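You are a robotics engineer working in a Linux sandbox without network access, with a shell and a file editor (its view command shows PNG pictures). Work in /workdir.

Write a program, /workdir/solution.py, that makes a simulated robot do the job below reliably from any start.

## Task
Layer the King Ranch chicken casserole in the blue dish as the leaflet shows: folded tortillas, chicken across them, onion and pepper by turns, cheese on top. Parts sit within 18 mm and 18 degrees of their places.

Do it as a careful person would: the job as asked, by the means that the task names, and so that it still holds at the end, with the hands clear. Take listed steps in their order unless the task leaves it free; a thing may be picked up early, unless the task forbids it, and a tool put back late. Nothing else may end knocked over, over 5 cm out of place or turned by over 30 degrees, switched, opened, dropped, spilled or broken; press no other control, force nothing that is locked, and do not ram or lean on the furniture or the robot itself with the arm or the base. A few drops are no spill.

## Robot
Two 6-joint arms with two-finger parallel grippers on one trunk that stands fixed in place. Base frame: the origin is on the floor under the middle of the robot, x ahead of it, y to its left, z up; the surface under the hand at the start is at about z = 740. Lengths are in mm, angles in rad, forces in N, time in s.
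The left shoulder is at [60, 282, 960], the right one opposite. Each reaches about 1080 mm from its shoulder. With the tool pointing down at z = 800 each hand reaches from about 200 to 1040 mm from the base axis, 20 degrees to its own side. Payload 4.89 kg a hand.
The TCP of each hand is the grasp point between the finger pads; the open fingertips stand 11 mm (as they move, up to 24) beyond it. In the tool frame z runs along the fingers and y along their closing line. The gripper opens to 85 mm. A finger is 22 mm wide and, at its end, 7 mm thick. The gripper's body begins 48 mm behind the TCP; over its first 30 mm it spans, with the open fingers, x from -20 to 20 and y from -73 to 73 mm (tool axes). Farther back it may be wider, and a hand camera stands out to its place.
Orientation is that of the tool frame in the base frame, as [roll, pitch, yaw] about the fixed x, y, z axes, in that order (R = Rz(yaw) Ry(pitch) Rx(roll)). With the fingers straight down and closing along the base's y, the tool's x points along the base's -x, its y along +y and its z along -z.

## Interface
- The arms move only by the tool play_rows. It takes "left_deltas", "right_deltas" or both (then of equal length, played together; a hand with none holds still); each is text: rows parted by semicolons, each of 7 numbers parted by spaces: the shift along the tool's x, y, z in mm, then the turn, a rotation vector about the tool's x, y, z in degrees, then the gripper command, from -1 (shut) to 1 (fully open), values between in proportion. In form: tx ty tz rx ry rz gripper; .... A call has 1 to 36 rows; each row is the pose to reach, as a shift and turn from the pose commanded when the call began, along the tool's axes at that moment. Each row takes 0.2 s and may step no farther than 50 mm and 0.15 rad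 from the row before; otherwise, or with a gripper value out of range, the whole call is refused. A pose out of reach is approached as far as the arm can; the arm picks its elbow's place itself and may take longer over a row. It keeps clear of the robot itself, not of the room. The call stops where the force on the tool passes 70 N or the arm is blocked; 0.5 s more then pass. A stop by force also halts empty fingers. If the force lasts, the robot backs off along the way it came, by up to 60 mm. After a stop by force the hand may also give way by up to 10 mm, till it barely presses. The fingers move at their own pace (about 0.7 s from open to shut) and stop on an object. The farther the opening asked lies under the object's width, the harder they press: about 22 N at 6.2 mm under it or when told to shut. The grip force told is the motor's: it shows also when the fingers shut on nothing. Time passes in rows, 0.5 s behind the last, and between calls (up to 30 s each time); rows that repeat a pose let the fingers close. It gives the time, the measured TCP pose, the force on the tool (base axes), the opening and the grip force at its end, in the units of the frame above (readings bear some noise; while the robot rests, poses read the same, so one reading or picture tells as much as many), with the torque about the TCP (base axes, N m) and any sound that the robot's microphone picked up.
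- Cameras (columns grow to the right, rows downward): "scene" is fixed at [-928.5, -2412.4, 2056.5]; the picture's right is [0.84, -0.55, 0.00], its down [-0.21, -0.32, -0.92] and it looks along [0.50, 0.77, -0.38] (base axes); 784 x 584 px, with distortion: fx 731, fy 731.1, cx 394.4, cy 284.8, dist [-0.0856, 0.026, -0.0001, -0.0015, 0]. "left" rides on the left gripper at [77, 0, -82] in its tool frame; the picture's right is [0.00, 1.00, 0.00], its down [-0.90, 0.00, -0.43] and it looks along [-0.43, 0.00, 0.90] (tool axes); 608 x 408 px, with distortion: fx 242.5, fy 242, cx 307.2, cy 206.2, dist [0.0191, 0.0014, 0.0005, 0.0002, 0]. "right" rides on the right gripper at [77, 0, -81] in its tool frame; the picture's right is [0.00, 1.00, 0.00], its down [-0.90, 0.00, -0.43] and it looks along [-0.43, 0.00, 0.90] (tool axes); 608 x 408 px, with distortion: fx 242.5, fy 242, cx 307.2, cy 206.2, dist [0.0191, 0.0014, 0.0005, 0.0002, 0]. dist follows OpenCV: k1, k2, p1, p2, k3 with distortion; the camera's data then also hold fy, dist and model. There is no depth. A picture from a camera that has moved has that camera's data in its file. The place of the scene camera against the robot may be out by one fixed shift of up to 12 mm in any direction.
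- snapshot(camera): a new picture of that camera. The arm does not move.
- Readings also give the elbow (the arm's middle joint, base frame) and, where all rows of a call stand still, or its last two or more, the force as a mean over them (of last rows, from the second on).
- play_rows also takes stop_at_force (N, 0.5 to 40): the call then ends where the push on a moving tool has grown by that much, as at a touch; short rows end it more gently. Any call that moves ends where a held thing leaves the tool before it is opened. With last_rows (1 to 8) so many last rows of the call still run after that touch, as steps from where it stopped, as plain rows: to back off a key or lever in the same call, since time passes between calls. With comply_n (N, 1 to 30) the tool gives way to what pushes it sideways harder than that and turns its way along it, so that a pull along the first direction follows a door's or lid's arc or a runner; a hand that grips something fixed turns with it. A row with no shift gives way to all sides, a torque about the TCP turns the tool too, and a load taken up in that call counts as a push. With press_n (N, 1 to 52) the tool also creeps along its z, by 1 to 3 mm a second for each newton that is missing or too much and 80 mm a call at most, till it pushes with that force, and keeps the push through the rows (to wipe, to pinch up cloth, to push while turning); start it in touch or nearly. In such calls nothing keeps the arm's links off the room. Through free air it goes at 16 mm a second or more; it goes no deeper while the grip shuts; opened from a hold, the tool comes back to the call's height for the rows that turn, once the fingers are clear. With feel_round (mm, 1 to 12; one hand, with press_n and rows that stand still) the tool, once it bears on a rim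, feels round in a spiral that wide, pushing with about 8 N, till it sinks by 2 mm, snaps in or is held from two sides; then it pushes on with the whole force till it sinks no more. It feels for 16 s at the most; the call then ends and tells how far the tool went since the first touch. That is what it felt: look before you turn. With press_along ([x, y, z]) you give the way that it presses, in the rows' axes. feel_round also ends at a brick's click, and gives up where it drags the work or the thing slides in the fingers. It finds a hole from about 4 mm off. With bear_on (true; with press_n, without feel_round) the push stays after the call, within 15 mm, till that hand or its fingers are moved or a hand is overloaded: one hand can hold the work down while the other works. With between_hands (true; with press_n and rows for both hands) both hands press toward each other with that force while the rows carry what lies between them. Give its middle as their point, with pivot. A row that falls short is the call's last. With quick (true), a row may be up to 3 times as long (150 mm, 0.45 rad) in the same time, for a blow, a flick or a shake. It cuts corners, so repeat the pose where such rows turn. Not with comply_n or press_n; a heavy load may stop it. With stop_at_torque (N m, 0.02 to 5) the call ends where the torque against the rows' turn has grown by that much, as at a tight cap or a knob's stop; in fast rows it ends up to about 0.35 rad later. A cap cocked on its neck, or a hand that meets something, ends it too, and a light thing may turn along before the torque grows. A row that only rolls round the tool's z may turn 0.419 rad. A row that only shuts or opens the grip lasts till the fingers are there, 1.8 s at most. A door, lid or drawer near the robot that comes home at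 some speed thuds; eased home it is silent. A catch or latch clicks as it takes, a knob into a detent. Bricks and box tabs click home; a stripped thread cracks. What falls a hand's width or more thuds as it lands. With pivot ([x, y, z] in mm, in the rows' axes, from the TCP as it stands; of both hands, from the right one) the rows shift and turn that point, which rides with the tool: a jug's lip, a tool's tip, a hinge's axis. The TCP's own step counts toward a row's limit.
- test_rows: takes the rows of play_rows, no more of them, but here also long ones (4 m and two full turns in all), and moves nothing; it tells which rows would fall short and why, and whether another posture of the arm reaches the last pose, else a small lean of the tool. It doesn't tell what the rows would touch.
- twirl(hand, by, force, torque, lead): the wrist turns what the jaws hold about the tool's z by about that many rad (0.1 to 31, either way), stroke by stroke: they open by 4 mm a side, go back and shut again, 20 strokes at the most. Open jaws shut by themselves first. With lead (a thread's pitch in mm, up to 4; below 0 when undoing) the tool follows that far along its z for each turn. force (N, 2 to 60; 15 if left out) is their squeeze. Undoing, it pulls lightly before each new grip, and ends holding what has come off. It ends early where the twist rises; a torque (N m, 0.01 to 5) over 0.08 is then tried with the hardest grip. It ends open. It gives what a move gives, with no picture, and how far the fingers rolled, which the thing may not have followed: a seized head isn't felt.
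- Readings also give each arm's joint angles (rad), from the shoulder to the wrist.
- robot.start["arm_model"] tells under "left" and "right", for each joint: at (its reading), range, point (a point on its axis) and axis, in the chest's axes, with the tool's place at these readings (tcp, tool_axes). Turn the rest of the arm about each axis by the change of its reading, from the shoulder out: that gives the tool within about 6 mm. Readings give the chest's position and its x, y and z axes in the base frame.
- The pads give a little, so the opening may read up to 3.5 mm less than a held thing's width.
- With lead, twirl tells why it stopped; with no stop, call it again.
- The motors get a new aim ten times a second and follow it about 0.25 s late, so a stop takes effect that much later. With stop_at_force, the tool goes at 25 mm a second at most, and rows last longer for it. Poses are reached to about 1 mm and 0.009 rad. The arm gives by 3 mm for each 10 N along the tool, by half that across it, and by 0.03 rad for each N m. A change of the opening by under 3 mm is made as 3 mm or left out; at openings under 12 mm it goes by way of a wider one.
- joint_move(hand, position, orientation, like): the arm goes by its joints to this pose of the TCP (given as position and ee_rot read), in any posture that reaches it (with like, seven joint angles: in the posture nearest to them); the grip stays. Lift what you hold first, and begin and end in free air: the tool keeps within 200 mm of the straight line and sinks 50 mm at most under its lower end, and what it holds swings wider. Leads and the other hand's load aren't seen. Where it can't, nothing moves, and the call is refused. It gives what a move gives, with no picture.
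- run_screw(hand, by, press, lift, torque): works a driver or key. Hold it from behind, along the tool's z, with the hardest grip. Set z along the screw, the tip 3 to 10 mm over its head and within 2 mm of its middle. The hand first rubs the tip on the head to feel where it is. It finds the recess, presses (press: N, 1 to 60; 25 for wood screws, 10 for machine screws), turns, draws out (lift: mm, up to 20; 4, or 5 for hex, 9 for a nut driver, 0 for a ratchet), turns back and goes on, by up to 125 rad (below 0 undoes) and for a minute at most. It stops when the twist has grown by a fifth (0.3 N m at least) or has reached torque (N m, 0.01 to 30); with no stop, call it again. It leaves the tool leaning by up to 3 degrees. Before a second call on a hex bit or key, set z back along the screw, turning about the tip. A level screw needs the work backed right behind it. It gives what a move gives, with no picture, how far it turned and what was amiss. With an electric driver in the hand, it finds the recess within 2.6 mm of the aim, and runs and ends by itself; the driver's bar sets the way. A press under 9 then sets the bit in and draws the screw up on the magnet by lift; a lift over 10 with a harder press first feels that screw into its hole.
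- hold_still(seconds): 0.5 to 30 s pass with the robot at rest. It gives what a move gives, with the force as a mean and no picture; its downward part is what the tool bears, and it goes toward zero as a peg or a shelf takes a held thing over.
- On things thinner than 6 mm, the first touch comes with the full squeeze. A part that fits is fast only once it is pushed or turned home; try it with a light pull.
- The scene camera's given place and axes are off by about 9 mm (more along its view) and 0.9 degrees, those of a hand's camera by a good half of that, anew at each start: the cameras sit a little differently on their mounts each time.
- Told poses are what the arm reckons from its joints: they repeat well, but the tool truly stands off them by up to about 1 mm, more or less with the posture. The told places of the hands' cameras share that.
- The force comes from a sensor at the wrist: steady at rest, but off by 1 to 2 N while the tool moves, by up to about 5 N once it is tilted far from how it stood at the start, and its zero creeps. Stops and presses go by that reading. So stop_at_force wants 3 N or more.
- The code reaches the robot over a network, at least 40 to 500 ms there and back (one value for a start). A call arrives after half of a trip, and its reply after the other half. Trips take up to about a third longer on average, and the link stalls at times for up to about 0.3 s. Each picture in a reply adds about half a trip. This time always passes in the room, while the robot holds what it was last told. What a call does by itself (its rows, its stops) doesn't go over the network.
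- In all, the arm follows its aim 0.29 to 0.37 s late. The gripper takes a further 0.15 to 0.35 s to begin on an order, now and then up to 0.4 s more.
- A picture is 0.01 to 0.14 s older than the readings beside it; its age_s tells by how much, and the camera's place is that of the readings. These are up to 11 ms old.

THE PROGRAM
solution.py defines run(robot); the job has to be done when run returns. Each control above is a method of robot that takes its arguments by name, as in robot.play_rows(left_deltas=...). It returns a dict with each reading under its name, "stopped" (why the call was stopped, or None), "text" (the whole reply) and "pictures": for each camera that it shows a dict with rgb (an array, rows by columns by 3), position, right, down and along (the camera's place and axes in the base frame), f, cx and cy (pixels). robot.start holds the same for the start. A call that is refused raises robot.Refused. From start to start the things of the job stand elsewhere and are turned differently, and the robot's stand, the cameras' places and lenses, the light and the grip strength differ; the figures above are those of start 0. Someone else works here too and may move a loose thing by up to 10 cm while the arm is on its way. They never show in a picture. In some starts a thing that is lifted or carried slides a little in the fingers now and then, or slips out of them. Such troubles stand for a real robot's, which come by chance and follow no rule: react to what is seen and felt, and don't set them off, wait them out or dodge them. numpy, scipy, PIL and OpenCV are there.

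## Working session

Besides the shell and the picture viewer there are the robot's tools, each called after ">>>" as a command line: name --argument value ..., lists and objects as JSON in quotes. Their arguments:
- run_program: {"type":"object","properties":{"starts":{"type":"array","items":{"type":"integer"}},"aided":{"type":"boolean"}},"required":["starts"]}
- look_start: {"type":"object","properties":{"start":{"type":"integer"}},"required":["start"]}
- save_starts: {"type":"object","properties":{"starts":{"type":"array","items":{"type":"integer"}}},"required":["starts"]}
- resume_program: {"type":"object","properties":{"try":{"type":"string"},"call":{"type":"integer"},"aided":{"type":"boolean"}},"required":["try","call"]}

Start 0 reads:
time_s: 0.0
left_position: [528.6, 286.4, 1031.3]
left_ee_rot: [3.141, 0.0, 3.142]
left_wrist_force: [0.0, 0.0, 0.0]
left_torque: [0.0, 0.0, 0.0]
left_gripper_width: 85.2
left_gripper_force: 0.0
left_joint angles: [-0.002, -0.017, 0.0, 1.876, 1.859, 1.571, -0.002]
left_elbow: [53.2, 413.0, 1385.1]
right_position: [552.5, -93.9, 1014.8]
right_ee_rot: [-3.14, -0.002, 3.14]
right_wrist_force: [0.0, 0.0, 0.0]
right_torque: [0.0, 0.0, 0.0]
right_gripper_width: 85.2
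right_gripper_force: 0.1
right_joint angles: [0.356, 0.241, 0.0, 1.63, 1.869, 1.571, 0.358]
right_elbow: [153.0, -378.0, 1373.0]
chest position: [0.1, 0.0, 960.1]
chest axes: [[1.0, 0.0, 0.0], [0.0, 1.0, 0.0], [0.0, 0.0, 1.0]]
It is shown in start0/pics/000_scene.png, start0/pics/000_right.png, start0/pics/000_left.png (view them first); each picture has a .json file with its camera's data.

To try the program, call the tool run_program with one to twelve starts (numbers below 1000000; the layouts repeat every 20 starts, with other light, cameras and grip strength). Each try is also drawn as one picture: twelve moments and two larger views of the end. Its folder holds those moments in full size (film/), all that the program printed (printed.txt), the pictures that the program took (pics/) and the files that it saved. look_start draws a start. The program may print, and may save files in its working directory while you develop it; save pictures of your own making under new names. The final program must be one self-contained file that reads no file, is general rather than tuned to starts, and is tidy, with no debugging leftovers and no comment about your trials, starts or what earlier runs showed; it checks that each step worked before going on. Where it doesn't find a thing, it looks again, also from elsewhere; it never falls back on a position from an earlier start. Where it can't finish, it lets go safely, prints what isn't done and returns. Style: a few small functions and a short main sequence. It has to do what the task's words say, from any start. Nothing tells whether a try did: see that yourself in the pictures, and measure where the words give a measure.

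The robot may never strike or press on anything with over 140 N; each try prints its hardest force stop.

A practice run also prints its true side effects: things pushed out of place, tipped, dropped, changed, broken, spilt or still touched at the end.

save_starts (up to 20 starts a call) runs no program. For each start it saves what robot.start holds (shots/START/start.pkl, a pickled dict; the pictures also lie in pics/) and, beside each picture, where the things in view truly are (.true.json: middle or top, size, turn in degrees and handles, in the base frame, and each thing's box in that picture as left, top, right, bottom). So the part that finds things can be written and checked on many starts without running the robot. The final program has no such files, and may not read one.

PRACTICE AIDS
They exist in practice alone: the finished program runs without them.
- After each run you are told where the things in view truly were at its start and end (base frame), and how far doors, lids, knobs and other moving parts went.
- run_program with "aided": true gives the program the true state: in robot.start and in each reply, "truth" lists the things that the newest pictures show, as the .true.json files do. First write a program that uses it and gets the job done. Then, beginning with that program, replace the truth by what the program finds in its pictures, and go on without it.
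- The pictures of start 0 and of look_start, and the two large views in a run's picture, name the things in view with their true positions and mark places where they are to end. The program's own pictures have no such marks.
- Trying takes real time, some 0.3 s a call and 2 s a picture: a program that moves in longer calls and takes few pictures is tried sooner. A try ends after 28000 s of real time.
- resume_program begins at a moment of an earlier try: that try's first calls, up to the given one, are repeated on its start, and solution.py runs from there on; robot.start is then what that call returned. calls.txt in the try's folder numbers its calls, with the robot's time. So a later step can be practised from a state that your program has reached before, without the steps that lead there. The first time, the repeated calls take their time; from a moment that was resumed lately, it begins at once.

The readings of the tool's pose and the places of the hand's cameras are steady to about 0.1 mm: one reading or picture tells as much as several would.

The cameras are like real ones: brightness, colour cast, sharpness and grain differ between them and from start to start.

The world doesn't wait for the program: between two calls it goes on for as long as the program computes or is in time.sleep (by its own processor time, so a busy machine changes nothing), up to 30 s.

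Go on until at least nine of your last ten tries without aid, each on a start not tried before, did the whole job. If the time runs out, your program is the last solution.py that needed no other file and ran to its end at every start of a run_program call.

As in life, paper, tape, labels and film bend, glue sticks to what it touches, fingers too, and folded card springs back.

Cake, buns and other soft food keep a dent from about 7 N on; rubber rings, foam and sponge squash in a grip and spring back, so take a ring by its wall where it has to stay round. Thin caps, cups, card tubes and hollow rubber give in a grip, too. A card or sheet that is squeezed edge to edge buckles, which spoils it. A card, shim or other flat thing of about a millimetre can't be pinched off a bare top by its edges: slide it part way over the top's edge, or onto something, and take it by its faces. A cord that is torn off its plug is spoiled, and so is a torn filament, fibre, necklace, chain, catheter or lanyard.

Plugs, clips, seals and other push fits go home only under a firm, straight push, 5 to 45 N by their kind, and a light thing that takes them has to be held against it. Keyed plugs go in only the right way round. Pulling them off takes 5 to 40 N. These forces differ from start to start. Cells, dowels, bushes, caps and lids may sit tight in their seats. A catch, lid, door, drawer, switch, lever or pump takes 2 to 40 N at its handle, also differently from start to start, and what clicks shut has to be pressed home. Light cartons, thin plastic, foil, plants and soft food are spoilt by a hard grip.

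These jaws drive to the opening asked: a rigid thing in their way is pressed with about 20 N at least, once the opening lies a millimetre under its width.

```bash
cd /workdir; ls -laR . | head -50; cat start0/pics/*.json; nproc; free -g; python3 -V; pip list 2>/dev/null
```

```text
.:
total 16
drwxr-xr-x  4 agent agent 4096 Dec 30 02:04 .
drwxr-xr-x 22 root  root  4096 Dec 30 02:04 ..
drwxr-xr-x  2 agent agent 4096 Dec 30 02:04 pics
drwxr-xr-x  3 agent agent 4096 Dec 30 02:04 start0

./pics:
total 8
drwxr-xr-x 2 agent agent 4096 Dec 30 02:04 .
drwxr-xr-x 4 agent agent 4096 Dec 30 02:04 ..

./start0:
total 12
drwxr-xr-x 3 agent agent 4096 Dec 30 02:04 .
drwxr-xr-x 4 agent agent 4096 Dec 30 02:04 ..
drwxr-xr-x 2 agent agent 4096 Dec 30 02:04 pics

./start0/pics:
total 1244
drwxr-xr-x 2 agent agent   4096 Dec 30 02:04 .
drwxr-xr-x 3 agent agent   4096 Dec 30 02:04 ..
-rw-r--r-- 1 agent agent    271 Jan  1  1970 000_left.json
-rw-r--r-- 1 agent agent 364858 Jan  1  1970 000_left.png
-rw-r--r-- 1 agent agent    271 Jan  1  1970 000_right.json
-rw-r--r-- 1 agent agent 354544 Jan  1  1970 000_right.png
-rw-r--r-- 1 agent agent    277 Jan  1  1970 000_scene.json
-rw-r--r-- 1 agent agent 527272 Jan  1  1970 000_scene.png
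{"position": [451.1, 286.0, 1111.6], "right": [0.0019, 1.0, -0.0015], "down": [0.9029, -0.001, 0.4298], "along": [0.4298, -0.0022, -0.9029], "f": 242.5, "cx": 307.2, "cy": 206.2, "fy": 242.0, "dist": [0.0191, 0.0014, 0.0005, 0.0002, 0], "model": "radial", "age_s": 0.055}{"position": [476.5, -92.7, 1096.4], "right": [0.0027, 1.0, -0.0021], "down": [0.9032, -0.0016, 0.4292], "along": [0.4292, -0.003, -0.9032], "f": 242.5, "cx": 307.2, "cy": 206.2, "fy": 242.0, "dist": [0.0191, 0.0014, 0.0005, 0.0002, 0], "model": "radial", "age_s": 0.033}{"position": [-928.5, -2412.4, 2056.5], "right": [0.8374, -0.5466, 0.0], "down": [-0.2099, -0.3216, -0.9233], "along": [0.5047, 0.7732, -0.384], "f": 731.0, "cx": 394.4, "cy": 284.8, "fy": 731.1, "dist": [-0.0856, 0.026, -0.0001, -0.0015, 0], "model": "radial", "age_s": 0.047}2
               total        used        free      shared  buff/cache   available
Mem:               3           0           3           0           0           3
Swap:              0           0           0
Python 3.13.15
```

View /workdir/start0/pics/000_scene.png

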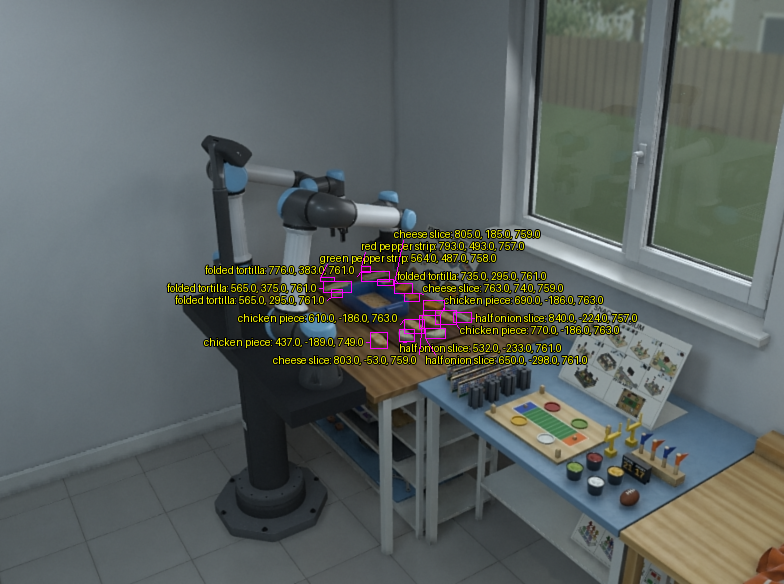

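View /workdir/start0/pics/000_right.png

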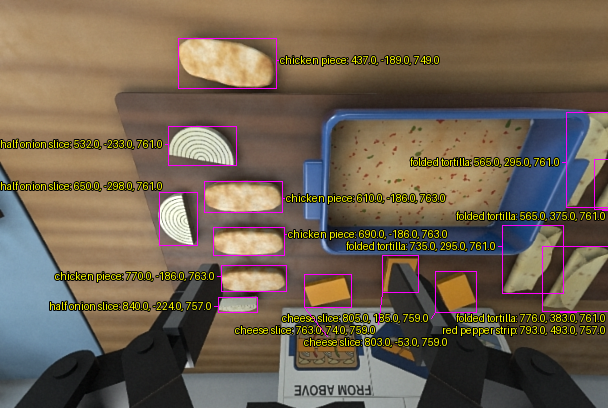

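View /workdir/start0/pics/000_left.png

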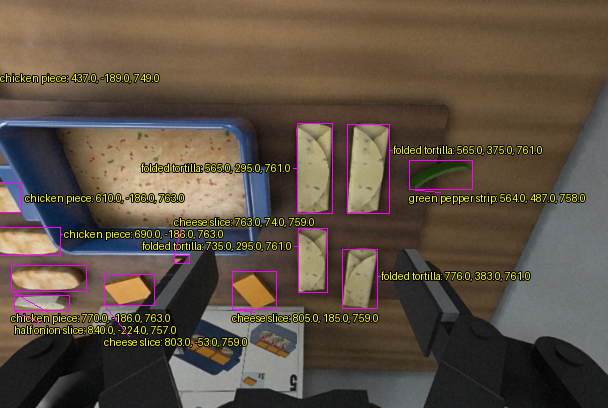

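>>> save_starts --starts '[0,1,2,3,4,5,6,7,8,9,10,11,12,13,14,15,16,17,18,19]'

```text
shots/0: start.pkl, pics/000_scene.true.json, pics/000_right.true.json, pics/000_left.true.json
shots/1: start.pkl, pics/000_scene.true.json, pics/000_right.true.json, pics/000_left.true.json
shots/2: start.pkl, pics/000_scene.true.json, pics/000_right.true.json, pics/000_left.true.json
shots/3: start.pkl, pics/000_scene.true.json, pics/000_right.true.json, pics/000_left.true.json
shots/4: start.pkl, pics/000_scene.true.json, pics/000_right.true.json, pics/000_left.true.json
shots/5: start.pkl, pics/000_scene.true.json, pics/000_right.true.json, pics/000_left.true.json
shots/6: start.pkl, pics/000_scene.true.json, pics/000_right.true.json, pics/000_left.true.json
shots/7: start.pkl, pics/000_scene.true.json, pics/000_right.true.json, pics/000_left.true.json
shots/8: start.pkl, pics/000_scene.true.json, pics/000_right.true.json, pics/000_left.true.json
shots/9: start.pkl, pics/000_scene.true.json, pics/000_right.true.json, pics/000_left.true.json
shots/10: start.pkl, pics/000_scene.true.json, pics/000_right.true.json, pics/000_left.true.json
shots/11: start.pkl, pics/000_scene.true.json, pics/000_right.true.json, pics/000_left.true.json
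shots/12: start.pkl, pics/000_scene.true.json, pics/000_right.true.json, pics/000_left.true.json
shots/13: start.pkl, pics/000_scene.true.json, pics/000_right.true.json, pics/000_left.true.json
shots/14: start.pkl, pics/000_scene.true.json, pics/000_right.true.json, pics/000_left.true.json
shots/15: start.pkl, pics/000_scene.true.json, pics/000_right.true.json, pics/000_left.true.json
shots/16: start.pkl, pics/000_scene.true.json, pics/000_right.true.json, pics/000_left.true.json
shots/17: start.pkl, pics/000_scene.true.json, pics/000_right.true.json, pics/000_left.true.json
shots/18: start.pkl, pics/000_scene.true.json, pics/000_right.true.json, pics/000_left.true.json
shots/19: start.pkl, pics/000_scene.true.json, pics/000_right.true.json, pics/000_left.true.json
```

>>> look_start --start 1

```text
time_s: 0.0
left_position: [522.8, 341.1, 1060.7]
left_ee_rot: [-3.142, 0.0, -3.142]
left_wrist_force: [0.0, 0.0, 0.0]
left_torque: [0.0, 0.0, 0.0]
left_gripper_width: 85.0
left_gripper_force: 0.1
left_joint angles: [-0.12, -0.08, 0.0, 1.859, 1.78, 1.571, -0.12]
left_elbow: [27.3, 409.0, 1384.0]
right_position: [553.9, -85.8, 1056.1]
right_ee_rot: [3.141, 0.0, 3.141]
right_wrist_force: [0.0, 0.0, 0.0]
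right_torque: [0.0, 0.0, 0.0]
right_gripper_width: 85.0
right_gripper_force: 0.0
right_joint angles: [0.368, 0.229, 0.0, 1.538, 1.766, 1.571, 0.368]
right_elbow: [146.9, -379.0, 1374.0]
chest position: [0.2, -0.0, 960.2]
chest axes: [[1.0, 0.0, 0.0], [0.0, 1.0, 0.0], [0.0, 0.0, 1.0]]
pictures: runs/002_start1/pics/000_scene.png, runs/002_start1/pics/000_right.png, runs/002_start1/pics/000_left.png
```

```bash
cd /workdir; ls; ls shots/0 shots/0/pics; cat shots/0/pics/000_right.true.json; echo; cat shots/0/pics/000_scene.true.json; python3 -c "
import pickle
d=pickle.load(open('shots/0/start.pkl','rb'))
for k,v in d.items():
    if k!='pictures': print(k, repr(v)[:3000])
for k,v in d['pictures'].items(): print(k,{a:(b if a!='rgb' else b.shape) for a,b in v.items()})
"
```

```text
pics
runs
shots
start0
shots/0:
pics
start.pkl

shots/0/pics:
000_left.json
000_left.png
000_left.true.json
000_right.json
000_right.png
000_right.true.json
000_scene.json
000_scene.png
000_scene.true.json
{"time_s": 0.0, "things": [{"name": "folded tortilla", "centre": [565.0, 295.0, 761.0], "size": [50.0, 141.0, 14.0], "yaw": -90.0, "tilt": 0, "foot_top_z": [754.0, 768.0], "box": [566, 112, 623, 207]}, {"name": "folded tortilla", "centre": [565.0, 375.0, 761.0], "size": [50.0, 141.0, 14.0], "yaw": -90.0, "tilt": 0, "foot_top_z": [754.0, 768.0], "box": [594, 159, 622, 209]}, {"name": "folded tortilla", "centre": [735.0, 295.0, 761.0], "size": [50.0, 141.0, 14.0], "yaw": -90.0, "tilt": 0, "foot_top_z": [754.0, 768.0], "box": [502, 225, 563, 293]}, {"name": "folded tortilla", "centre": [776.0, 383.0, 761.0], "size": [50.0, 141.0, 14.0], "yaw": 89.0, "tilt": 0, "foot_top_z": [754.0, 768.0], "box": [542, 246, 611, 311]}, {"name": "chicken piece", "centre": [437.0, -189.0, 749.0], "size": [115.0, 45.0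, 18.0], "yaw": 81.0, "tilt": 0, "foot_top_z": [740.0, 758.0], "box": [178, 38, 276, 88]}, {"name": "chicken piece", "centre": [610.0, -186.0, 763.0], "size": [115.0, 45.0, 18.0], "yaw": -90.0, "tilt": 0, "foot_top_z": [754.0, 772.0], "box": [204, 181, 282, 212]}, {"name": "chicken piece", "centre": [690.0, -186.0, 763.0], "size": [115.0, 45.0, 18.0], "yaw": -90.0, "tilt": 0, "foot_top_z": [754.0, 772.0], "box": [213, 227, 284, 255]}, {"name": "chicken piece", "centre": [770.0, -186.0, 763.0], "size": [115.0, 45.0, 18.0], "yaw": -90.0, "tilt": 0, "foot_top_z": [754.0, 772.0], "box": [221, 265, 286, 291]}, {"name": "half onion slice", "centre": [532.0, -233.0, 761.0], "size": [44.0, 88.0, 14.0], "yaw": 170.0, "tilt": 0, "foot_top_z": [754.0, 768.0], "box": [168, 126, 236, 165]}, {"name": "half onion slice", "centre": [650.0, -298.0, 761.0], "size": [44.0, 88.0, 14.0], "yaw": -90.0, "tilt": 0, "foot_top_z": [754.0, 768.0], "box": [159, 192, 197, 245]}, {"name": "half onion slice", "centre": [840.0, -224.0, 757.0], "size": [44.0, 88.0, 14.0], "yaw": 10.0, "tilt": 29, "foot_top_z": [737.0, 776.0], "box": [218, 297, 257, 312]}, {"name": "green pepper strip", "centre": [564.0, 487.0, 758.0], "size": [23.0, 95.0, 14.0], "yaw": -169.0, "tilt": 27, "foot_top_z": [739.0, 778.0]}, {"name": "red pepper strip", "centre": [793.0, 493.0, 757.0], "size": [23.0, 95.0, 14.0], "yaw": -52.0, "tilt": 18, "foot_top_z": [739.0, 775.0], "box": [620, 281, 623, 295]}, {"name": "cheese slice", "centre": [805.0, 185.0, 759.0], "size": [76.0, 50.0, 10.0], "yaw": 30.0, "tilt": 0, "foot_top_z": [754.0, 764.0], "box": [435, 271, 476, 312]}, {"name": "cheese slice", "centre": [763.0, 74.0, 759.0], "size": [76.0, 50.0, 10.0], "yaw": 180.0, "tilt": 0, "foot_top_z": [754.0, 764.0], "box": [382, 255, 418, 292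]}, {"name": "cheese slice", "centre": [803.0, -53.0, 759.0], "size": [76.0, 50.0, 10.0], "yaw": 107.0, "tilt": 0, "foot_top_z": [754.0, 764.0], "box": [304, 274, 351, 307]}]}
{"time_s": 0.0, "things": [{"name": "folded tortilla", "centre": [565.0, 295.0, 761.0], "size": [50.0, 141.0, 14.0], "yaw": -90.0, "tilt": 0, "foot_top_z": [754.0, 768.0], "box": [331, 289, 342, 297]}, {"name": "folded tortilla", "centre": [565.0, 375.0, 761.0], "size": [50.0, 141.0, 14.0], "yaw": -90.0, "tilt": 0, "foot_top_z": [754.0, 768.0], "box": [323, 281, 351, 292]}, {"name": "folded tortilla", "centre": [735.0, 295.0, 761.0], "size": [50.0, 141.0, 14.0], "yaw": -90.0, "tilt": 0, "foot_top_z": [754.0, 768.0], "box": [377, 279, 393, 285]}, {"name": "folded tortilla", "centre": [776.0, 383.0, 761.0], "size": [50.0, 141.0, 14.0], "yaw": 89.0, "tilt": 0, "foot_top_z": [754.0, 768.0], "box": [361, 271, 389, 281]}, {"name": "chicken piece", "centre": [437.0, -189.0, 749.0], "size": [115.0, 45.0, 18.0], "yaw": 81.0, "tilt": 0, "foot_top_z": [740.0, 758.0], "box": [370, 332, 387, 348]}, {"name": "chicken piece", "centre": [610.0, -186.0, 763.0], "size": [115.0, 45.0, 18.0], "yaw": -90.0, "tilt": 0, "foot_top_z": [754.0, 772.0], "box": [404, 319, 424, 333]}, {"name": "chicken piece", "centre": [690.0, -186.0, 763.0], "size": [115.0, 45.0, 18.0], "yaw": -90.0, "tilt": 0, "foot_top_z": [754.0, 772.0], "box": [419, 315, 440, 328]}, {"name": "chicken piece", "centre": [770.0, -186.0, 763.0], "size": [115.0, 45.0, 18.0], "yaw": -90.0, "tilt": 0, "foot_top_z": [754.0, 772.0], "box": [435, 310, 456, 324]}, {"name": "half onion slice", "centre": [532.0, -233.0, 761.0], "size": [44.0, 88.0, 14.0], "yaw": 170.0, "tilt": 0, "foot_top_z": [754.0, 768.0], "box": [399, 329, 414, 341]}, {"name": "half onion slice",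 "centre": [650.0, -298.0, 761.0], "size": [44.0, 88.0, 14.0], "yaw": -90.0, "tilt": 0, "foot_top_z": [754.0, 768.0], "box": [425, 328, 445, 338]}, {"name": "half onion slice", "centre": [840.0, -224.0, 757.0], "size": [44.0, 88.0, 14.0], "yaw": 10.0, "tilt": 29, "foot_top_z": [737.0, 776.0], "box": [453, 312, 471, 322]}, {"name": "green pepper strip", "centre": [564.0, 487.0, 758.0], "size": [23.0, 95.0, 14.0], "yaw": -169.0, "tilt": 27, "foot_top_z": [739.0, 778.0], "box": [320, 277, 334, 281]}, {"name": "red pepper strip", "centre": [793.0, 493.0, 757.0], "size": [23.0, 95.0, 14.0], "yaw": -52.0, "tilt": 18, "foot_top_z": [739.0, 775.0], "box": [361, 266, 370, 272]}, {"name": "cheese slice", "centre": [805.0, 185.0, 759.0], "size": [76.0, 50.0, 10.0], "yaw": 30.0, "tilt": 0, "foot_top_z": [754.0, 764.0], "box": [394, 283, 412, 293]}, {"name": "cheese slice", "centre": [763.0, 74.0, 759.0], "size": [76.0, 50.0, 10.0], "yaw": 180.0, "tilt": 0, "foot_top_z": [754.0, 764.0], "box": [404, 293, 419, 301]}, {"name": "cheese slice", "centre": [803.0, -53.0, 759.0], "size": [76.0, 50.0, 10.0], "yaw": 107.0, "tilt": 0, "foot_top_z": [754.0, 764.0], "box": [423, 300, 444, 310]}]}stopped None
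text 'time_s: 0.0\nleft_position: [528.6, 286.4, 1031.3]\nleft_ee_rot: [3.141, 0.0, 3.142]\nleft_wrist_force: [0.0, 0.0, 0.0]\nleft_torque: [0.0, 0.0, 0.0]\nleft_gripper_width: 85.2\nleft_gripper_force: 0.0\nleft_joint angles: [-0.002, -0.017, 0.0, 1.876, 1.859, 1.571, -0.002]\nleft_elbow: [53.2, 413.0, 1385.1]\nright_position: [552.5, -93.9, 1014.8]\nright_ee_rot: [-3.14, -0.002, 3.14]\nright_wrist_force: [0.0, 0.0, 0.0]\nright_torque: [0.0, 0.0, 0.0]\nright_gripper_width: 85.2\nright_gripper_force: 0.1\nright_joint angles: [0.356, 0.241, 0.0, 1.63, 1.869, 1.571, 0.358]\nright_elbow: [153.0, -378.0, 1373.0]\nchest position: [0.1, 0.0, 960.1]\nchest axes: [[1.0, 0.0, 0.0], [0.0, 1.0, 0.0], [0.0, 0.0, 1.0]]'
time_s 0.0
left_position [528.6, 286.4, 1031.3]
left_ee_rot [3.141, 0.0, 3.142]
left_wrist_force [0.0, 0.0, 0.0]
left_torque [0.0, 0.0, 0.0]
left_gripper_width 85.2
left_gripper_force 0.0
left_joint angles [-0.002, -0.017, 0.0, 1.876, 1.859, 1.571, -0.002]
left_elbow [53.2, 413.0, 1385.1]
right_position [552.5, -93.9, 1014.8]
right_ee_rot [-3.14, -0.002, 3.14]
right_wrist_force [0.0, 0.0, 0.0]
right_torque [0.0, 0.0, 0.0]
right_gripper_width 85.2
right_gripper_force 0.1
right_joint angles [0.356, 0.241, 0.0, 1.63, 1.869, 1.571, 0.358]
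right_elbow [153.0, -378.0, 1373.0]
chest position [0.1, 0.0, 960.1]
chest axes [[1.0, 0.0, 0.0], [0.0, 1.0, 0.0], [0.0, 0.0, 1.0]]
arm_model {'left': {'at': [-0.00122, -0.01728, 0.0, 1.87658, 1.85895, 1.57062, -0.00209], 'range': [[-2.96706, 2.96706], [-1.65806, 1.95477], [0.0, 0.0], [0.03491, 2.86234], [-1.15192, 4.76475], [-2.96706, 2.96706], [-3.05433, 3.05433]], 'point': [[60.0, 420.0, 0.0], [60.2, 282.0, 0.0], [60.2, 282.0, 0.0], [52.7, 413.0, 424.9], [428.5, 413.5, 313.4], [428.6, 286.5, 313.4], [528.6, 286.6, 213.3]], 'axis': [[0.0, 0.0, -1.0], [-0.0013, 1.0, 0.0], [0.0, 0.0, 0.0], [-0.0013, 1.0, 0.0], [0.0013, -1.0, 0.0], [1.0, 0.0013, -0.0004], [0.0004, 0.0002, 1.0]], 'slides': [False, False, False, False, False, False, False], 'tcp': [528.5, 286.5, 71.3], 'tool_axes': [[-1.0, 0.0008, 0.0004], [0.0008, 1.0, -0.0002], [-0.0004, -0.0002, -1.0]]}, 'right': {'at': [0.35622, 0.24086, 0.0, 1.62979, 1.86907, 1.57132, 0.35762], 'range': [[-2.96706, 2.96706], [-1.65806, 1.95477], [0.0, 0.0], [0.03491, 2.86234], [-1.15192, 4.76475], [-2.96706, 2.96706], [-3.05433, 3.05433]], 'point': [[60.0, -420.0, 0.0], [11.9, -290.7, 0.0], [11.9, -290.7, 0.0], [152.5, -378.1, 412.7], [503.6, -247.5, 297.0], [459.3, -128.5, 297.0], [552.9, -93.7, 196.8]], 'axis': [[0.0, 0.0, 1.0], [-0.3487, 0.9372, 0.0], [0.0, 0.0, 0.0], [-0.3487, 0.9372, 0.0], [0.3487, -0.9372, 0.0], [-0.9372, -0.3487, 0.0014], [-0.0012, -0.0009, -1.0]], 'slides': [False, False, False, False, False, False, False], 'tcp': [552.7, -93.8, 54.8], 'tool_axes': [[-1.0, 0.0014, 0.0012], [0.0014, 1.0, -0.0009], [-0.0012, -0.0009, -1.0]]}}
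scene {'position': array([ -928.5, -2412.4,  2056.5]), 'right': array([ 0.8374, -0.5466,  0.    ]), 'down': array([-0.2099, -0.3216, -0.9233]), 'along': array([ 0.5047,  0.7732, -0.384 ]), 'f': 731.0, 'cx': 394.4, 'cy': 284.8, 'fy': 731.1, 'dist': array([-0.0856,  0.026 , -0.0001, -0.0015,  0.    ]), 'model': 'radial', 'age_s': 0.047, 'rgb': (584, 784, 3)}
right {'position': array([ 476.5,  -92.7, 1096.4]), 'right': array([ 0.0027,  1.    , -0.0021]), 'down': array([ 0.9032, -0.0016,  0.4292]), 'along': array([ 0.4292, -0.003 , -0.9032]), 'f': 242.5, 'cx': 307.2, 'cy': 206.2, 'fy': 242.0, 'dist': array([0.0191, 0.0014, 0.0005, 0.0002, 0.    ]), 'model': 'radial', 'age_s': 0.033, 'rgb': (408, 608, 3)}
left {'position': array([ 451.1,  286. , 1111.6]), 'right': array([ 0.0019,  1.    , -0.0015]), 'down': array([ 0.9029, -0.001 ,  0.4298]), 'along': array([ 0.4298, -0.0022, -0.9029]), 'f': 242.5, 'cx': 307.2, 'cy': 206.2, 'fy': 242.0, 'dist': array([0.0191, 0.0014, 0.0005, 0.0002, 0.    ]), 'model': 'radial', 'age_s': 0.055, 'rgb': (408, 608, 3)}
```

View /workdir/runs/002_start1/pics/000_right.png

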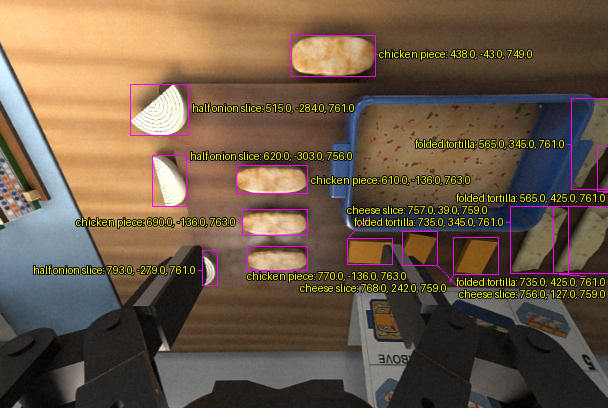

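View /workdir/runs/002_start1/pics/000_left.png

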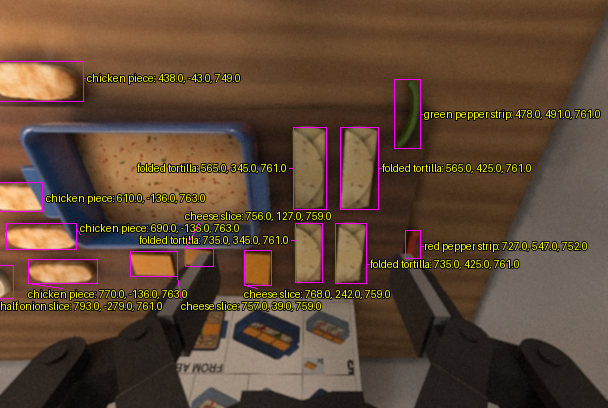

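```bash
cd /workdir; cat > tools_truth.py <<'E'
import json,sys,glob
def things(s):
    out={}
    for c in ('scene','left','right'):
        for t in json.load(open(f'shots/{s}/pics/000_{c}.true.json'))['things']:
            out[(t['name'],tuple(t['centre']))]=t
    return sorted(out.values(),key=lambda t:t['name'])
if __name__=='__main__':
    for s in range(20):
        print('--',s)
        for t in things(s): print('  ',t['name'][:14].ljust(14),[int(v) for v in t['centre']],[int(v) for v in t['size']] if s<2 else '',t['yaw'],t['tilt'])
E
python3 tools_truth.py | head -190
python3 - <<'E'
import pickle,numpy as np
from PIL import Image
for k in range(0,20,5):
    rows=[]
    for s in range(k,k+5):
        d=pickle.load(open(f'/workdir/shots/{s}/start.pkl','rb'))
        rows.append(np.hstack([d['pictures']['left']['rgb'][::-1,::-1],d['pictures']['right']['rgb'][::-1,::-1]]))
    Image.fromarray(np.vstack(rows)).save(f'/workdir/pics/m{k}.png')
E
```

```text
-- 0
   cheese slice   [805, 185, 759] [76, 50, 10] 30.0 0
   cheese slice   [763, 74, 759] [76, 50, 10] 180.0 0
   cheese slice   [803, -53, 759] [76, 50, 10] 107.0 0
   chicken piece  [437, -189, 749] [115, 45, 18] 81.0 0
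   chicken piece  [610, -186, 763] [115, 45, 18] -90.0 0
   chicken piece  [690, -186, 763] [115, 45, 18] -90.0 0
   chicken piece  [770, -186, 763] [115, 45, 18] -90.0 0
   folded tortill [565, 295, 761] [50, 141, 14] -90.0 0
   folded tortill [565, 375, 761] [50, 141, 14] -90.0 0
   folded tortill [735, 295, 761] [50, 141, 14] -90.0 0
   folded tortill [776, 383, 761] [50, 141, 14] 89.0 0
   green pepper s [564, 487, 758] [23, 95, 14] -169.0 27
   half onion sli [532, -233, 761] [44, 88, 14] 170.0 0
   half onion sli [650, -298, 761] [44, 88, 14] -90.0 0
   half onion sli [840, -224, 757] [44, 88, 14] 10.0 29
   red pepper str [793, 493, 757] [23, 95, 14] -52.0 18
-- 1
   cheese slice   [768, 242, 759] [76, 50, 10] 173.0 0
   cheese slice   [756, 127, 759] [76, 50, 10] -11.0 0
   cheese slice   [757, 39, 759] [76, 50, 10] 87.0 0
   chicken piece  [438, -43, 749] [115, 45, 18] 90.0 0
   chicken piece  [610, -136, 763] [115, 45, 18] -90.0 0
   chicken piece  [690, -136, 763] [115, 45, 18] -90.0 0
   chicken piece  [770, -136, 763] [115, 45, 18] -90.0 0
   folded tortill [565, 345, 761] [50, 141, 14] -90.0 0
   folded tortill [565, 425, 761] [50, 141, 14] -90.0 0
   folded tortill [735, 345, 761] [50, 141, 14] -90.0 0
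   folded tortill [735, 425, 761] [50, 141, 14] -90.0 0
   green pepper s [478, 491, 761] [23, 95, 14] 88.0 0
   half onion sli [515, -284, 761] [44, 88, 14] 34.0 0
   half onion sli [620, -303, 756] [44, 88, 14] 89.0 25
   half onion sli [793, -279, 761] [44, 88, 14] 88.0 0
   red pepper str [727, 547, 752] [23, 95, 14] 4.0 90
-- 2
   cheese slice   [787, 141, 759]  83.0 0
   cheese slice   [806, 34, 759]  -114.0 0
   cheese slice   [745, -111, 759]  126.0 0
   chicken piece  [493, -265, 763]  -10.0 0
   chicken piece  [610, -236, 763]  -90.0 0
   chicken piece  [690, -236, 763]  -90.0 0
   chicken piece  [770, -236, 763]  -90.0 0
   folded tortill [565, 245, 761]  -90.0 0
   folded tortill [565, 325, 761]  -90.0 0
   folded tortill [735, 245, 761]  -90.0 0
   folded tortill [774, 399, 761]  -177.0 0
   green pepper s [531, 387, 761]  107.0 0
   half onion sli [462, -397, 756]  -137.0 28
   half onion sli [635, -375, 761]  69.0 0
   half onion sli [826, -385, 761]  -72.0 0
   red pepper str [650, 406, 761]  -128.0 0
-- 3
   cheese slice   [844, 87, 759]  -41.0 0
   cheese slice   [867, -48, 759]  -88.0 0
   cheese slice   [827, -159, 759]  151.0 0
   chicken piece  [533, -294, 763]  160.0 0
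   chicken piece  [660, -286, 763]  -90.0 0
   chicken piece  [740, -286, 763]  -90.0 0
   chicken piece  [859, -279, 763]  -96.0 0
   folded tortill [615, 195, 761]  -90.0 0
   folded tortill [615, 275, 761]  -90.0 0
   folded tortill [785, 195, 761]  -90.0 0
   folded tortill [861, 280, 761]  75.0 0
   green pepper s [615, 345, 761]  -90.0 0
   half onion sli [558, -409, 761]  -91.0 0
   half onion sli [694, -411, 761]  31.0 0
   half onion sli [839, -438, 761]  -161.0 0
   red pepper str [683, 396, 747]  -96.0 0
-- 4
   cheese slice   [865, 205, 759]  -127.0 0
   cheese slice   [837, 63, 759]  -126.0 0
   cheese slice   [845, -55, 759]  -10.0 0
   chicken piece  [585, -153, 763]  158.0 0
   chicken piece  [710, -186, 763]  -90.0 0
   chicken piece  [790, -186, 763]  -90.0 0
   chicken piece  [883, -176, 763]  -109.0 0
   folded tortill [675, 310, 761]  92.0 0
   folded tortill [665, 375, 761]  -90.0 0
   folded tortill [835, 295, 761]  -90.0 0
   folded tortill [835, 375, 761]  -90.0 0
   green pepper s [649, 474, 761]  -58.0 0
   half onion sli [560, -342, 759]  -68.0 14
   half onion sli [806, -334, 761]  162.0 0
   half onion sli [926, -292, 761]  -71.0 0
   red pepper str [842, 496, 747]  -106.0 0
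-- 5
   cheese slice   [781, 150, 759]  -4.0 0
   cheese slice   [714, 33, 759]  96.0 0
   cheese slice   [790, -47, 759]  -73.0 0
   chicken piece  [530, -236, 763]  -90.0 0
   chicken piece  [607, -261, 763]  -94.0 0
   chicken piece  [690, -236, 763]  -90.0 0
   chicken piece  [770, -236, 763]  -90.0 0
   folded tortill [565, 245, 761]  -90.0 0
   folded tortill [565, 325, 761]  -90.0 0
   folded tortill [735, 245, 761]  -90.0 0
   folded tortill [840, 366, 757]  -179.0 27
   green pepper s [509, 414, 761]  169.0 0
   half onion sli [450, -204, 754]  5.0 21
   half onion sli [654, -408, 756]  -144.0 17
   half onion sli [791, -359, 761]  141.0 0
   red pepper str [753, 340, 761]  -40.0 0
-- 6
   cheese slice   [763, 98, 759]  139.0 0
   cheese slice   [819, -31, 759]  -96.0 0
   cheese slice   [788, -124, 759]  8.0 0
   chicken piece  [506, -301, 763]  28.0 0
   chicken piece  [610, -286, 763]  -90.0 0
   chicken piece  [690, -286, 763]  -90.0 0
   chicken piece  [788, -324, 763]  152.0 0
   folded tortill [565, 195, 761]  -90.0 0
   folded tortill [485, 273, 761]  83.0 0
   folded tortill [735, 195, 761]  -90.0 0
   folded tortill [735, 275, 761]  -90.0 0
   green pepper s [482, 368, 761]  110.0 0
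   half onion sli [466, -451, 758]  17.0 33
   half onion sli [650, -398, 761]  -90.0 0
   half onion sli [832, -449, 758]  -8.0 21
   red pepper str [700, 368, 761]  101.0 0
-- 7
   cheese slice   [813, 71, 759]  -123.0 0
   cheese slice   [785, -24, 759]  -159.0 0
   cheese slice   [836, -184, 759]  131.0 0
   chicken piece  [580, -286, 763]  -90.0 0
   chicken piece  [660, -286, 763]  -90.0 0
   chicken piece  [729, -270, 763]  91.0 0
   chicken piece  [854, -303, 763]  149.0 0
   folded tortill [494, 192, 757]  104.0 9
   folded tortill [615, 275, 761]  -90.0 0
   folded tortill [785, 195, 761]  -90.0 0
   folded tortill [785, 275, 761]  -90.0 0
   green pepper s [562, 342, 761]  -68.0 0
   half onion sli [589, -456, 755]  -67.0 22
   half onion sli [700, -398, 761]  -90.0 0
   half onion sli [834, -395, 761]  83.0 0
   red pepper str [689, 356, 761]  125.0 0
-- 8
   cheese slice   [785, 178, 759]  -90.0 0
   cheese slice   [785, 70, 759]  -90.0 0
   cheese slice   [717, -23, 759]  -99.0 0
   chicken piece  [502, -203, 763]  158.0 0
   chicken piece  [610, -186, 763]  -90.0 0
   chicken piece  [690, -186, 763]  -90.0 0
   chicken piece  [806, -221, 763]  25.0 0
   folded tortill [500, 299, 761]  84.0 0
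   folded tortill [565, 375, 761]  -90.0 0
   folded tortill [735, 295, 761]  -90.0 0
   folded tortill [735, 375, 761]  -90.0 0
   green pepper s [496, 489, 758]  -139.0 26
   half onion sli [505, -334, 761]  -72.0 0
   half onion sli [649, -324, 761]  174.0 0
   half onion sli [840, -340, 756]  173.0 28
   red pepper str [764, 467, 761]  -96.0 0
-- 9
   cheese slice   [771, -32, 759]  -85.0 0
   cheese slice   [769, -153, 759]  -87.0 0
   cheese slice   [835, -138, 759]  -90.0 0
   chicken piece  [563, -257, 763]  160.0 0
   chicken piece  [660, -286, 763]  -90.0 0
   chicken piece  [740, -286, 763]  -90.0 0
   chicken piece  [858, -279, 763]  111.0 0
   folded tortill [615, 195, 761]  -90.0 0
   folded tortill [615, 275, 761]  -90.0 0
   folded tortill [818, 186, 761]  -92.0 0
   folded tortill [897, 321, 755]  0.0 22
   green pepper s [551, 404, 752]  -159.0 90
   half onion sli [595, -447, 759]  29.0 15
   half onion sli [700, -426, 761]  -21.0 0
   half onion sli [892, -431, 756]  -18.0 25
   red pepper str [778, 392, 758]  -167.0 14
-- 10
   cheese slice   [727, 121, 759]  0.0 0
   cheese slice   [785, 20, 759]  -90.0 0
   cheese slice   [803, -177, 759]  6.0 0
   chicken piece  [530, -236, 763]  -90.0 0
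   chicken piece  [610, -236, 763]  -90.0 0
   chicken piece  [708, -238, 763]  -92.0 0
   chicken piece  [827, -241, 763]  1.0 0
   folded tortill [565, 245, 761]  -90.0 0
   folded tortill [565, 325, 761]  -90.0 0
   folded tortill [735, 245, 761]  -90.0 0
   folded tortill [819, 395, 761]  36.0 0
   green pepper s [535, 405, 761]  44.0 0
   half onion sli [563, -390, 761]  20.0 18
   half onion sli [659, -402, 757]  -22.0 18
   half onion sli [816, -405, 757]  -10.0 15
   red pepper str [674, 409, 761]  -142.0 0
-- 11
   cheese slice   [743, 156, 759]  -118.0 0
   cheese slice   [761, 46, 759]  -108.0 0
```

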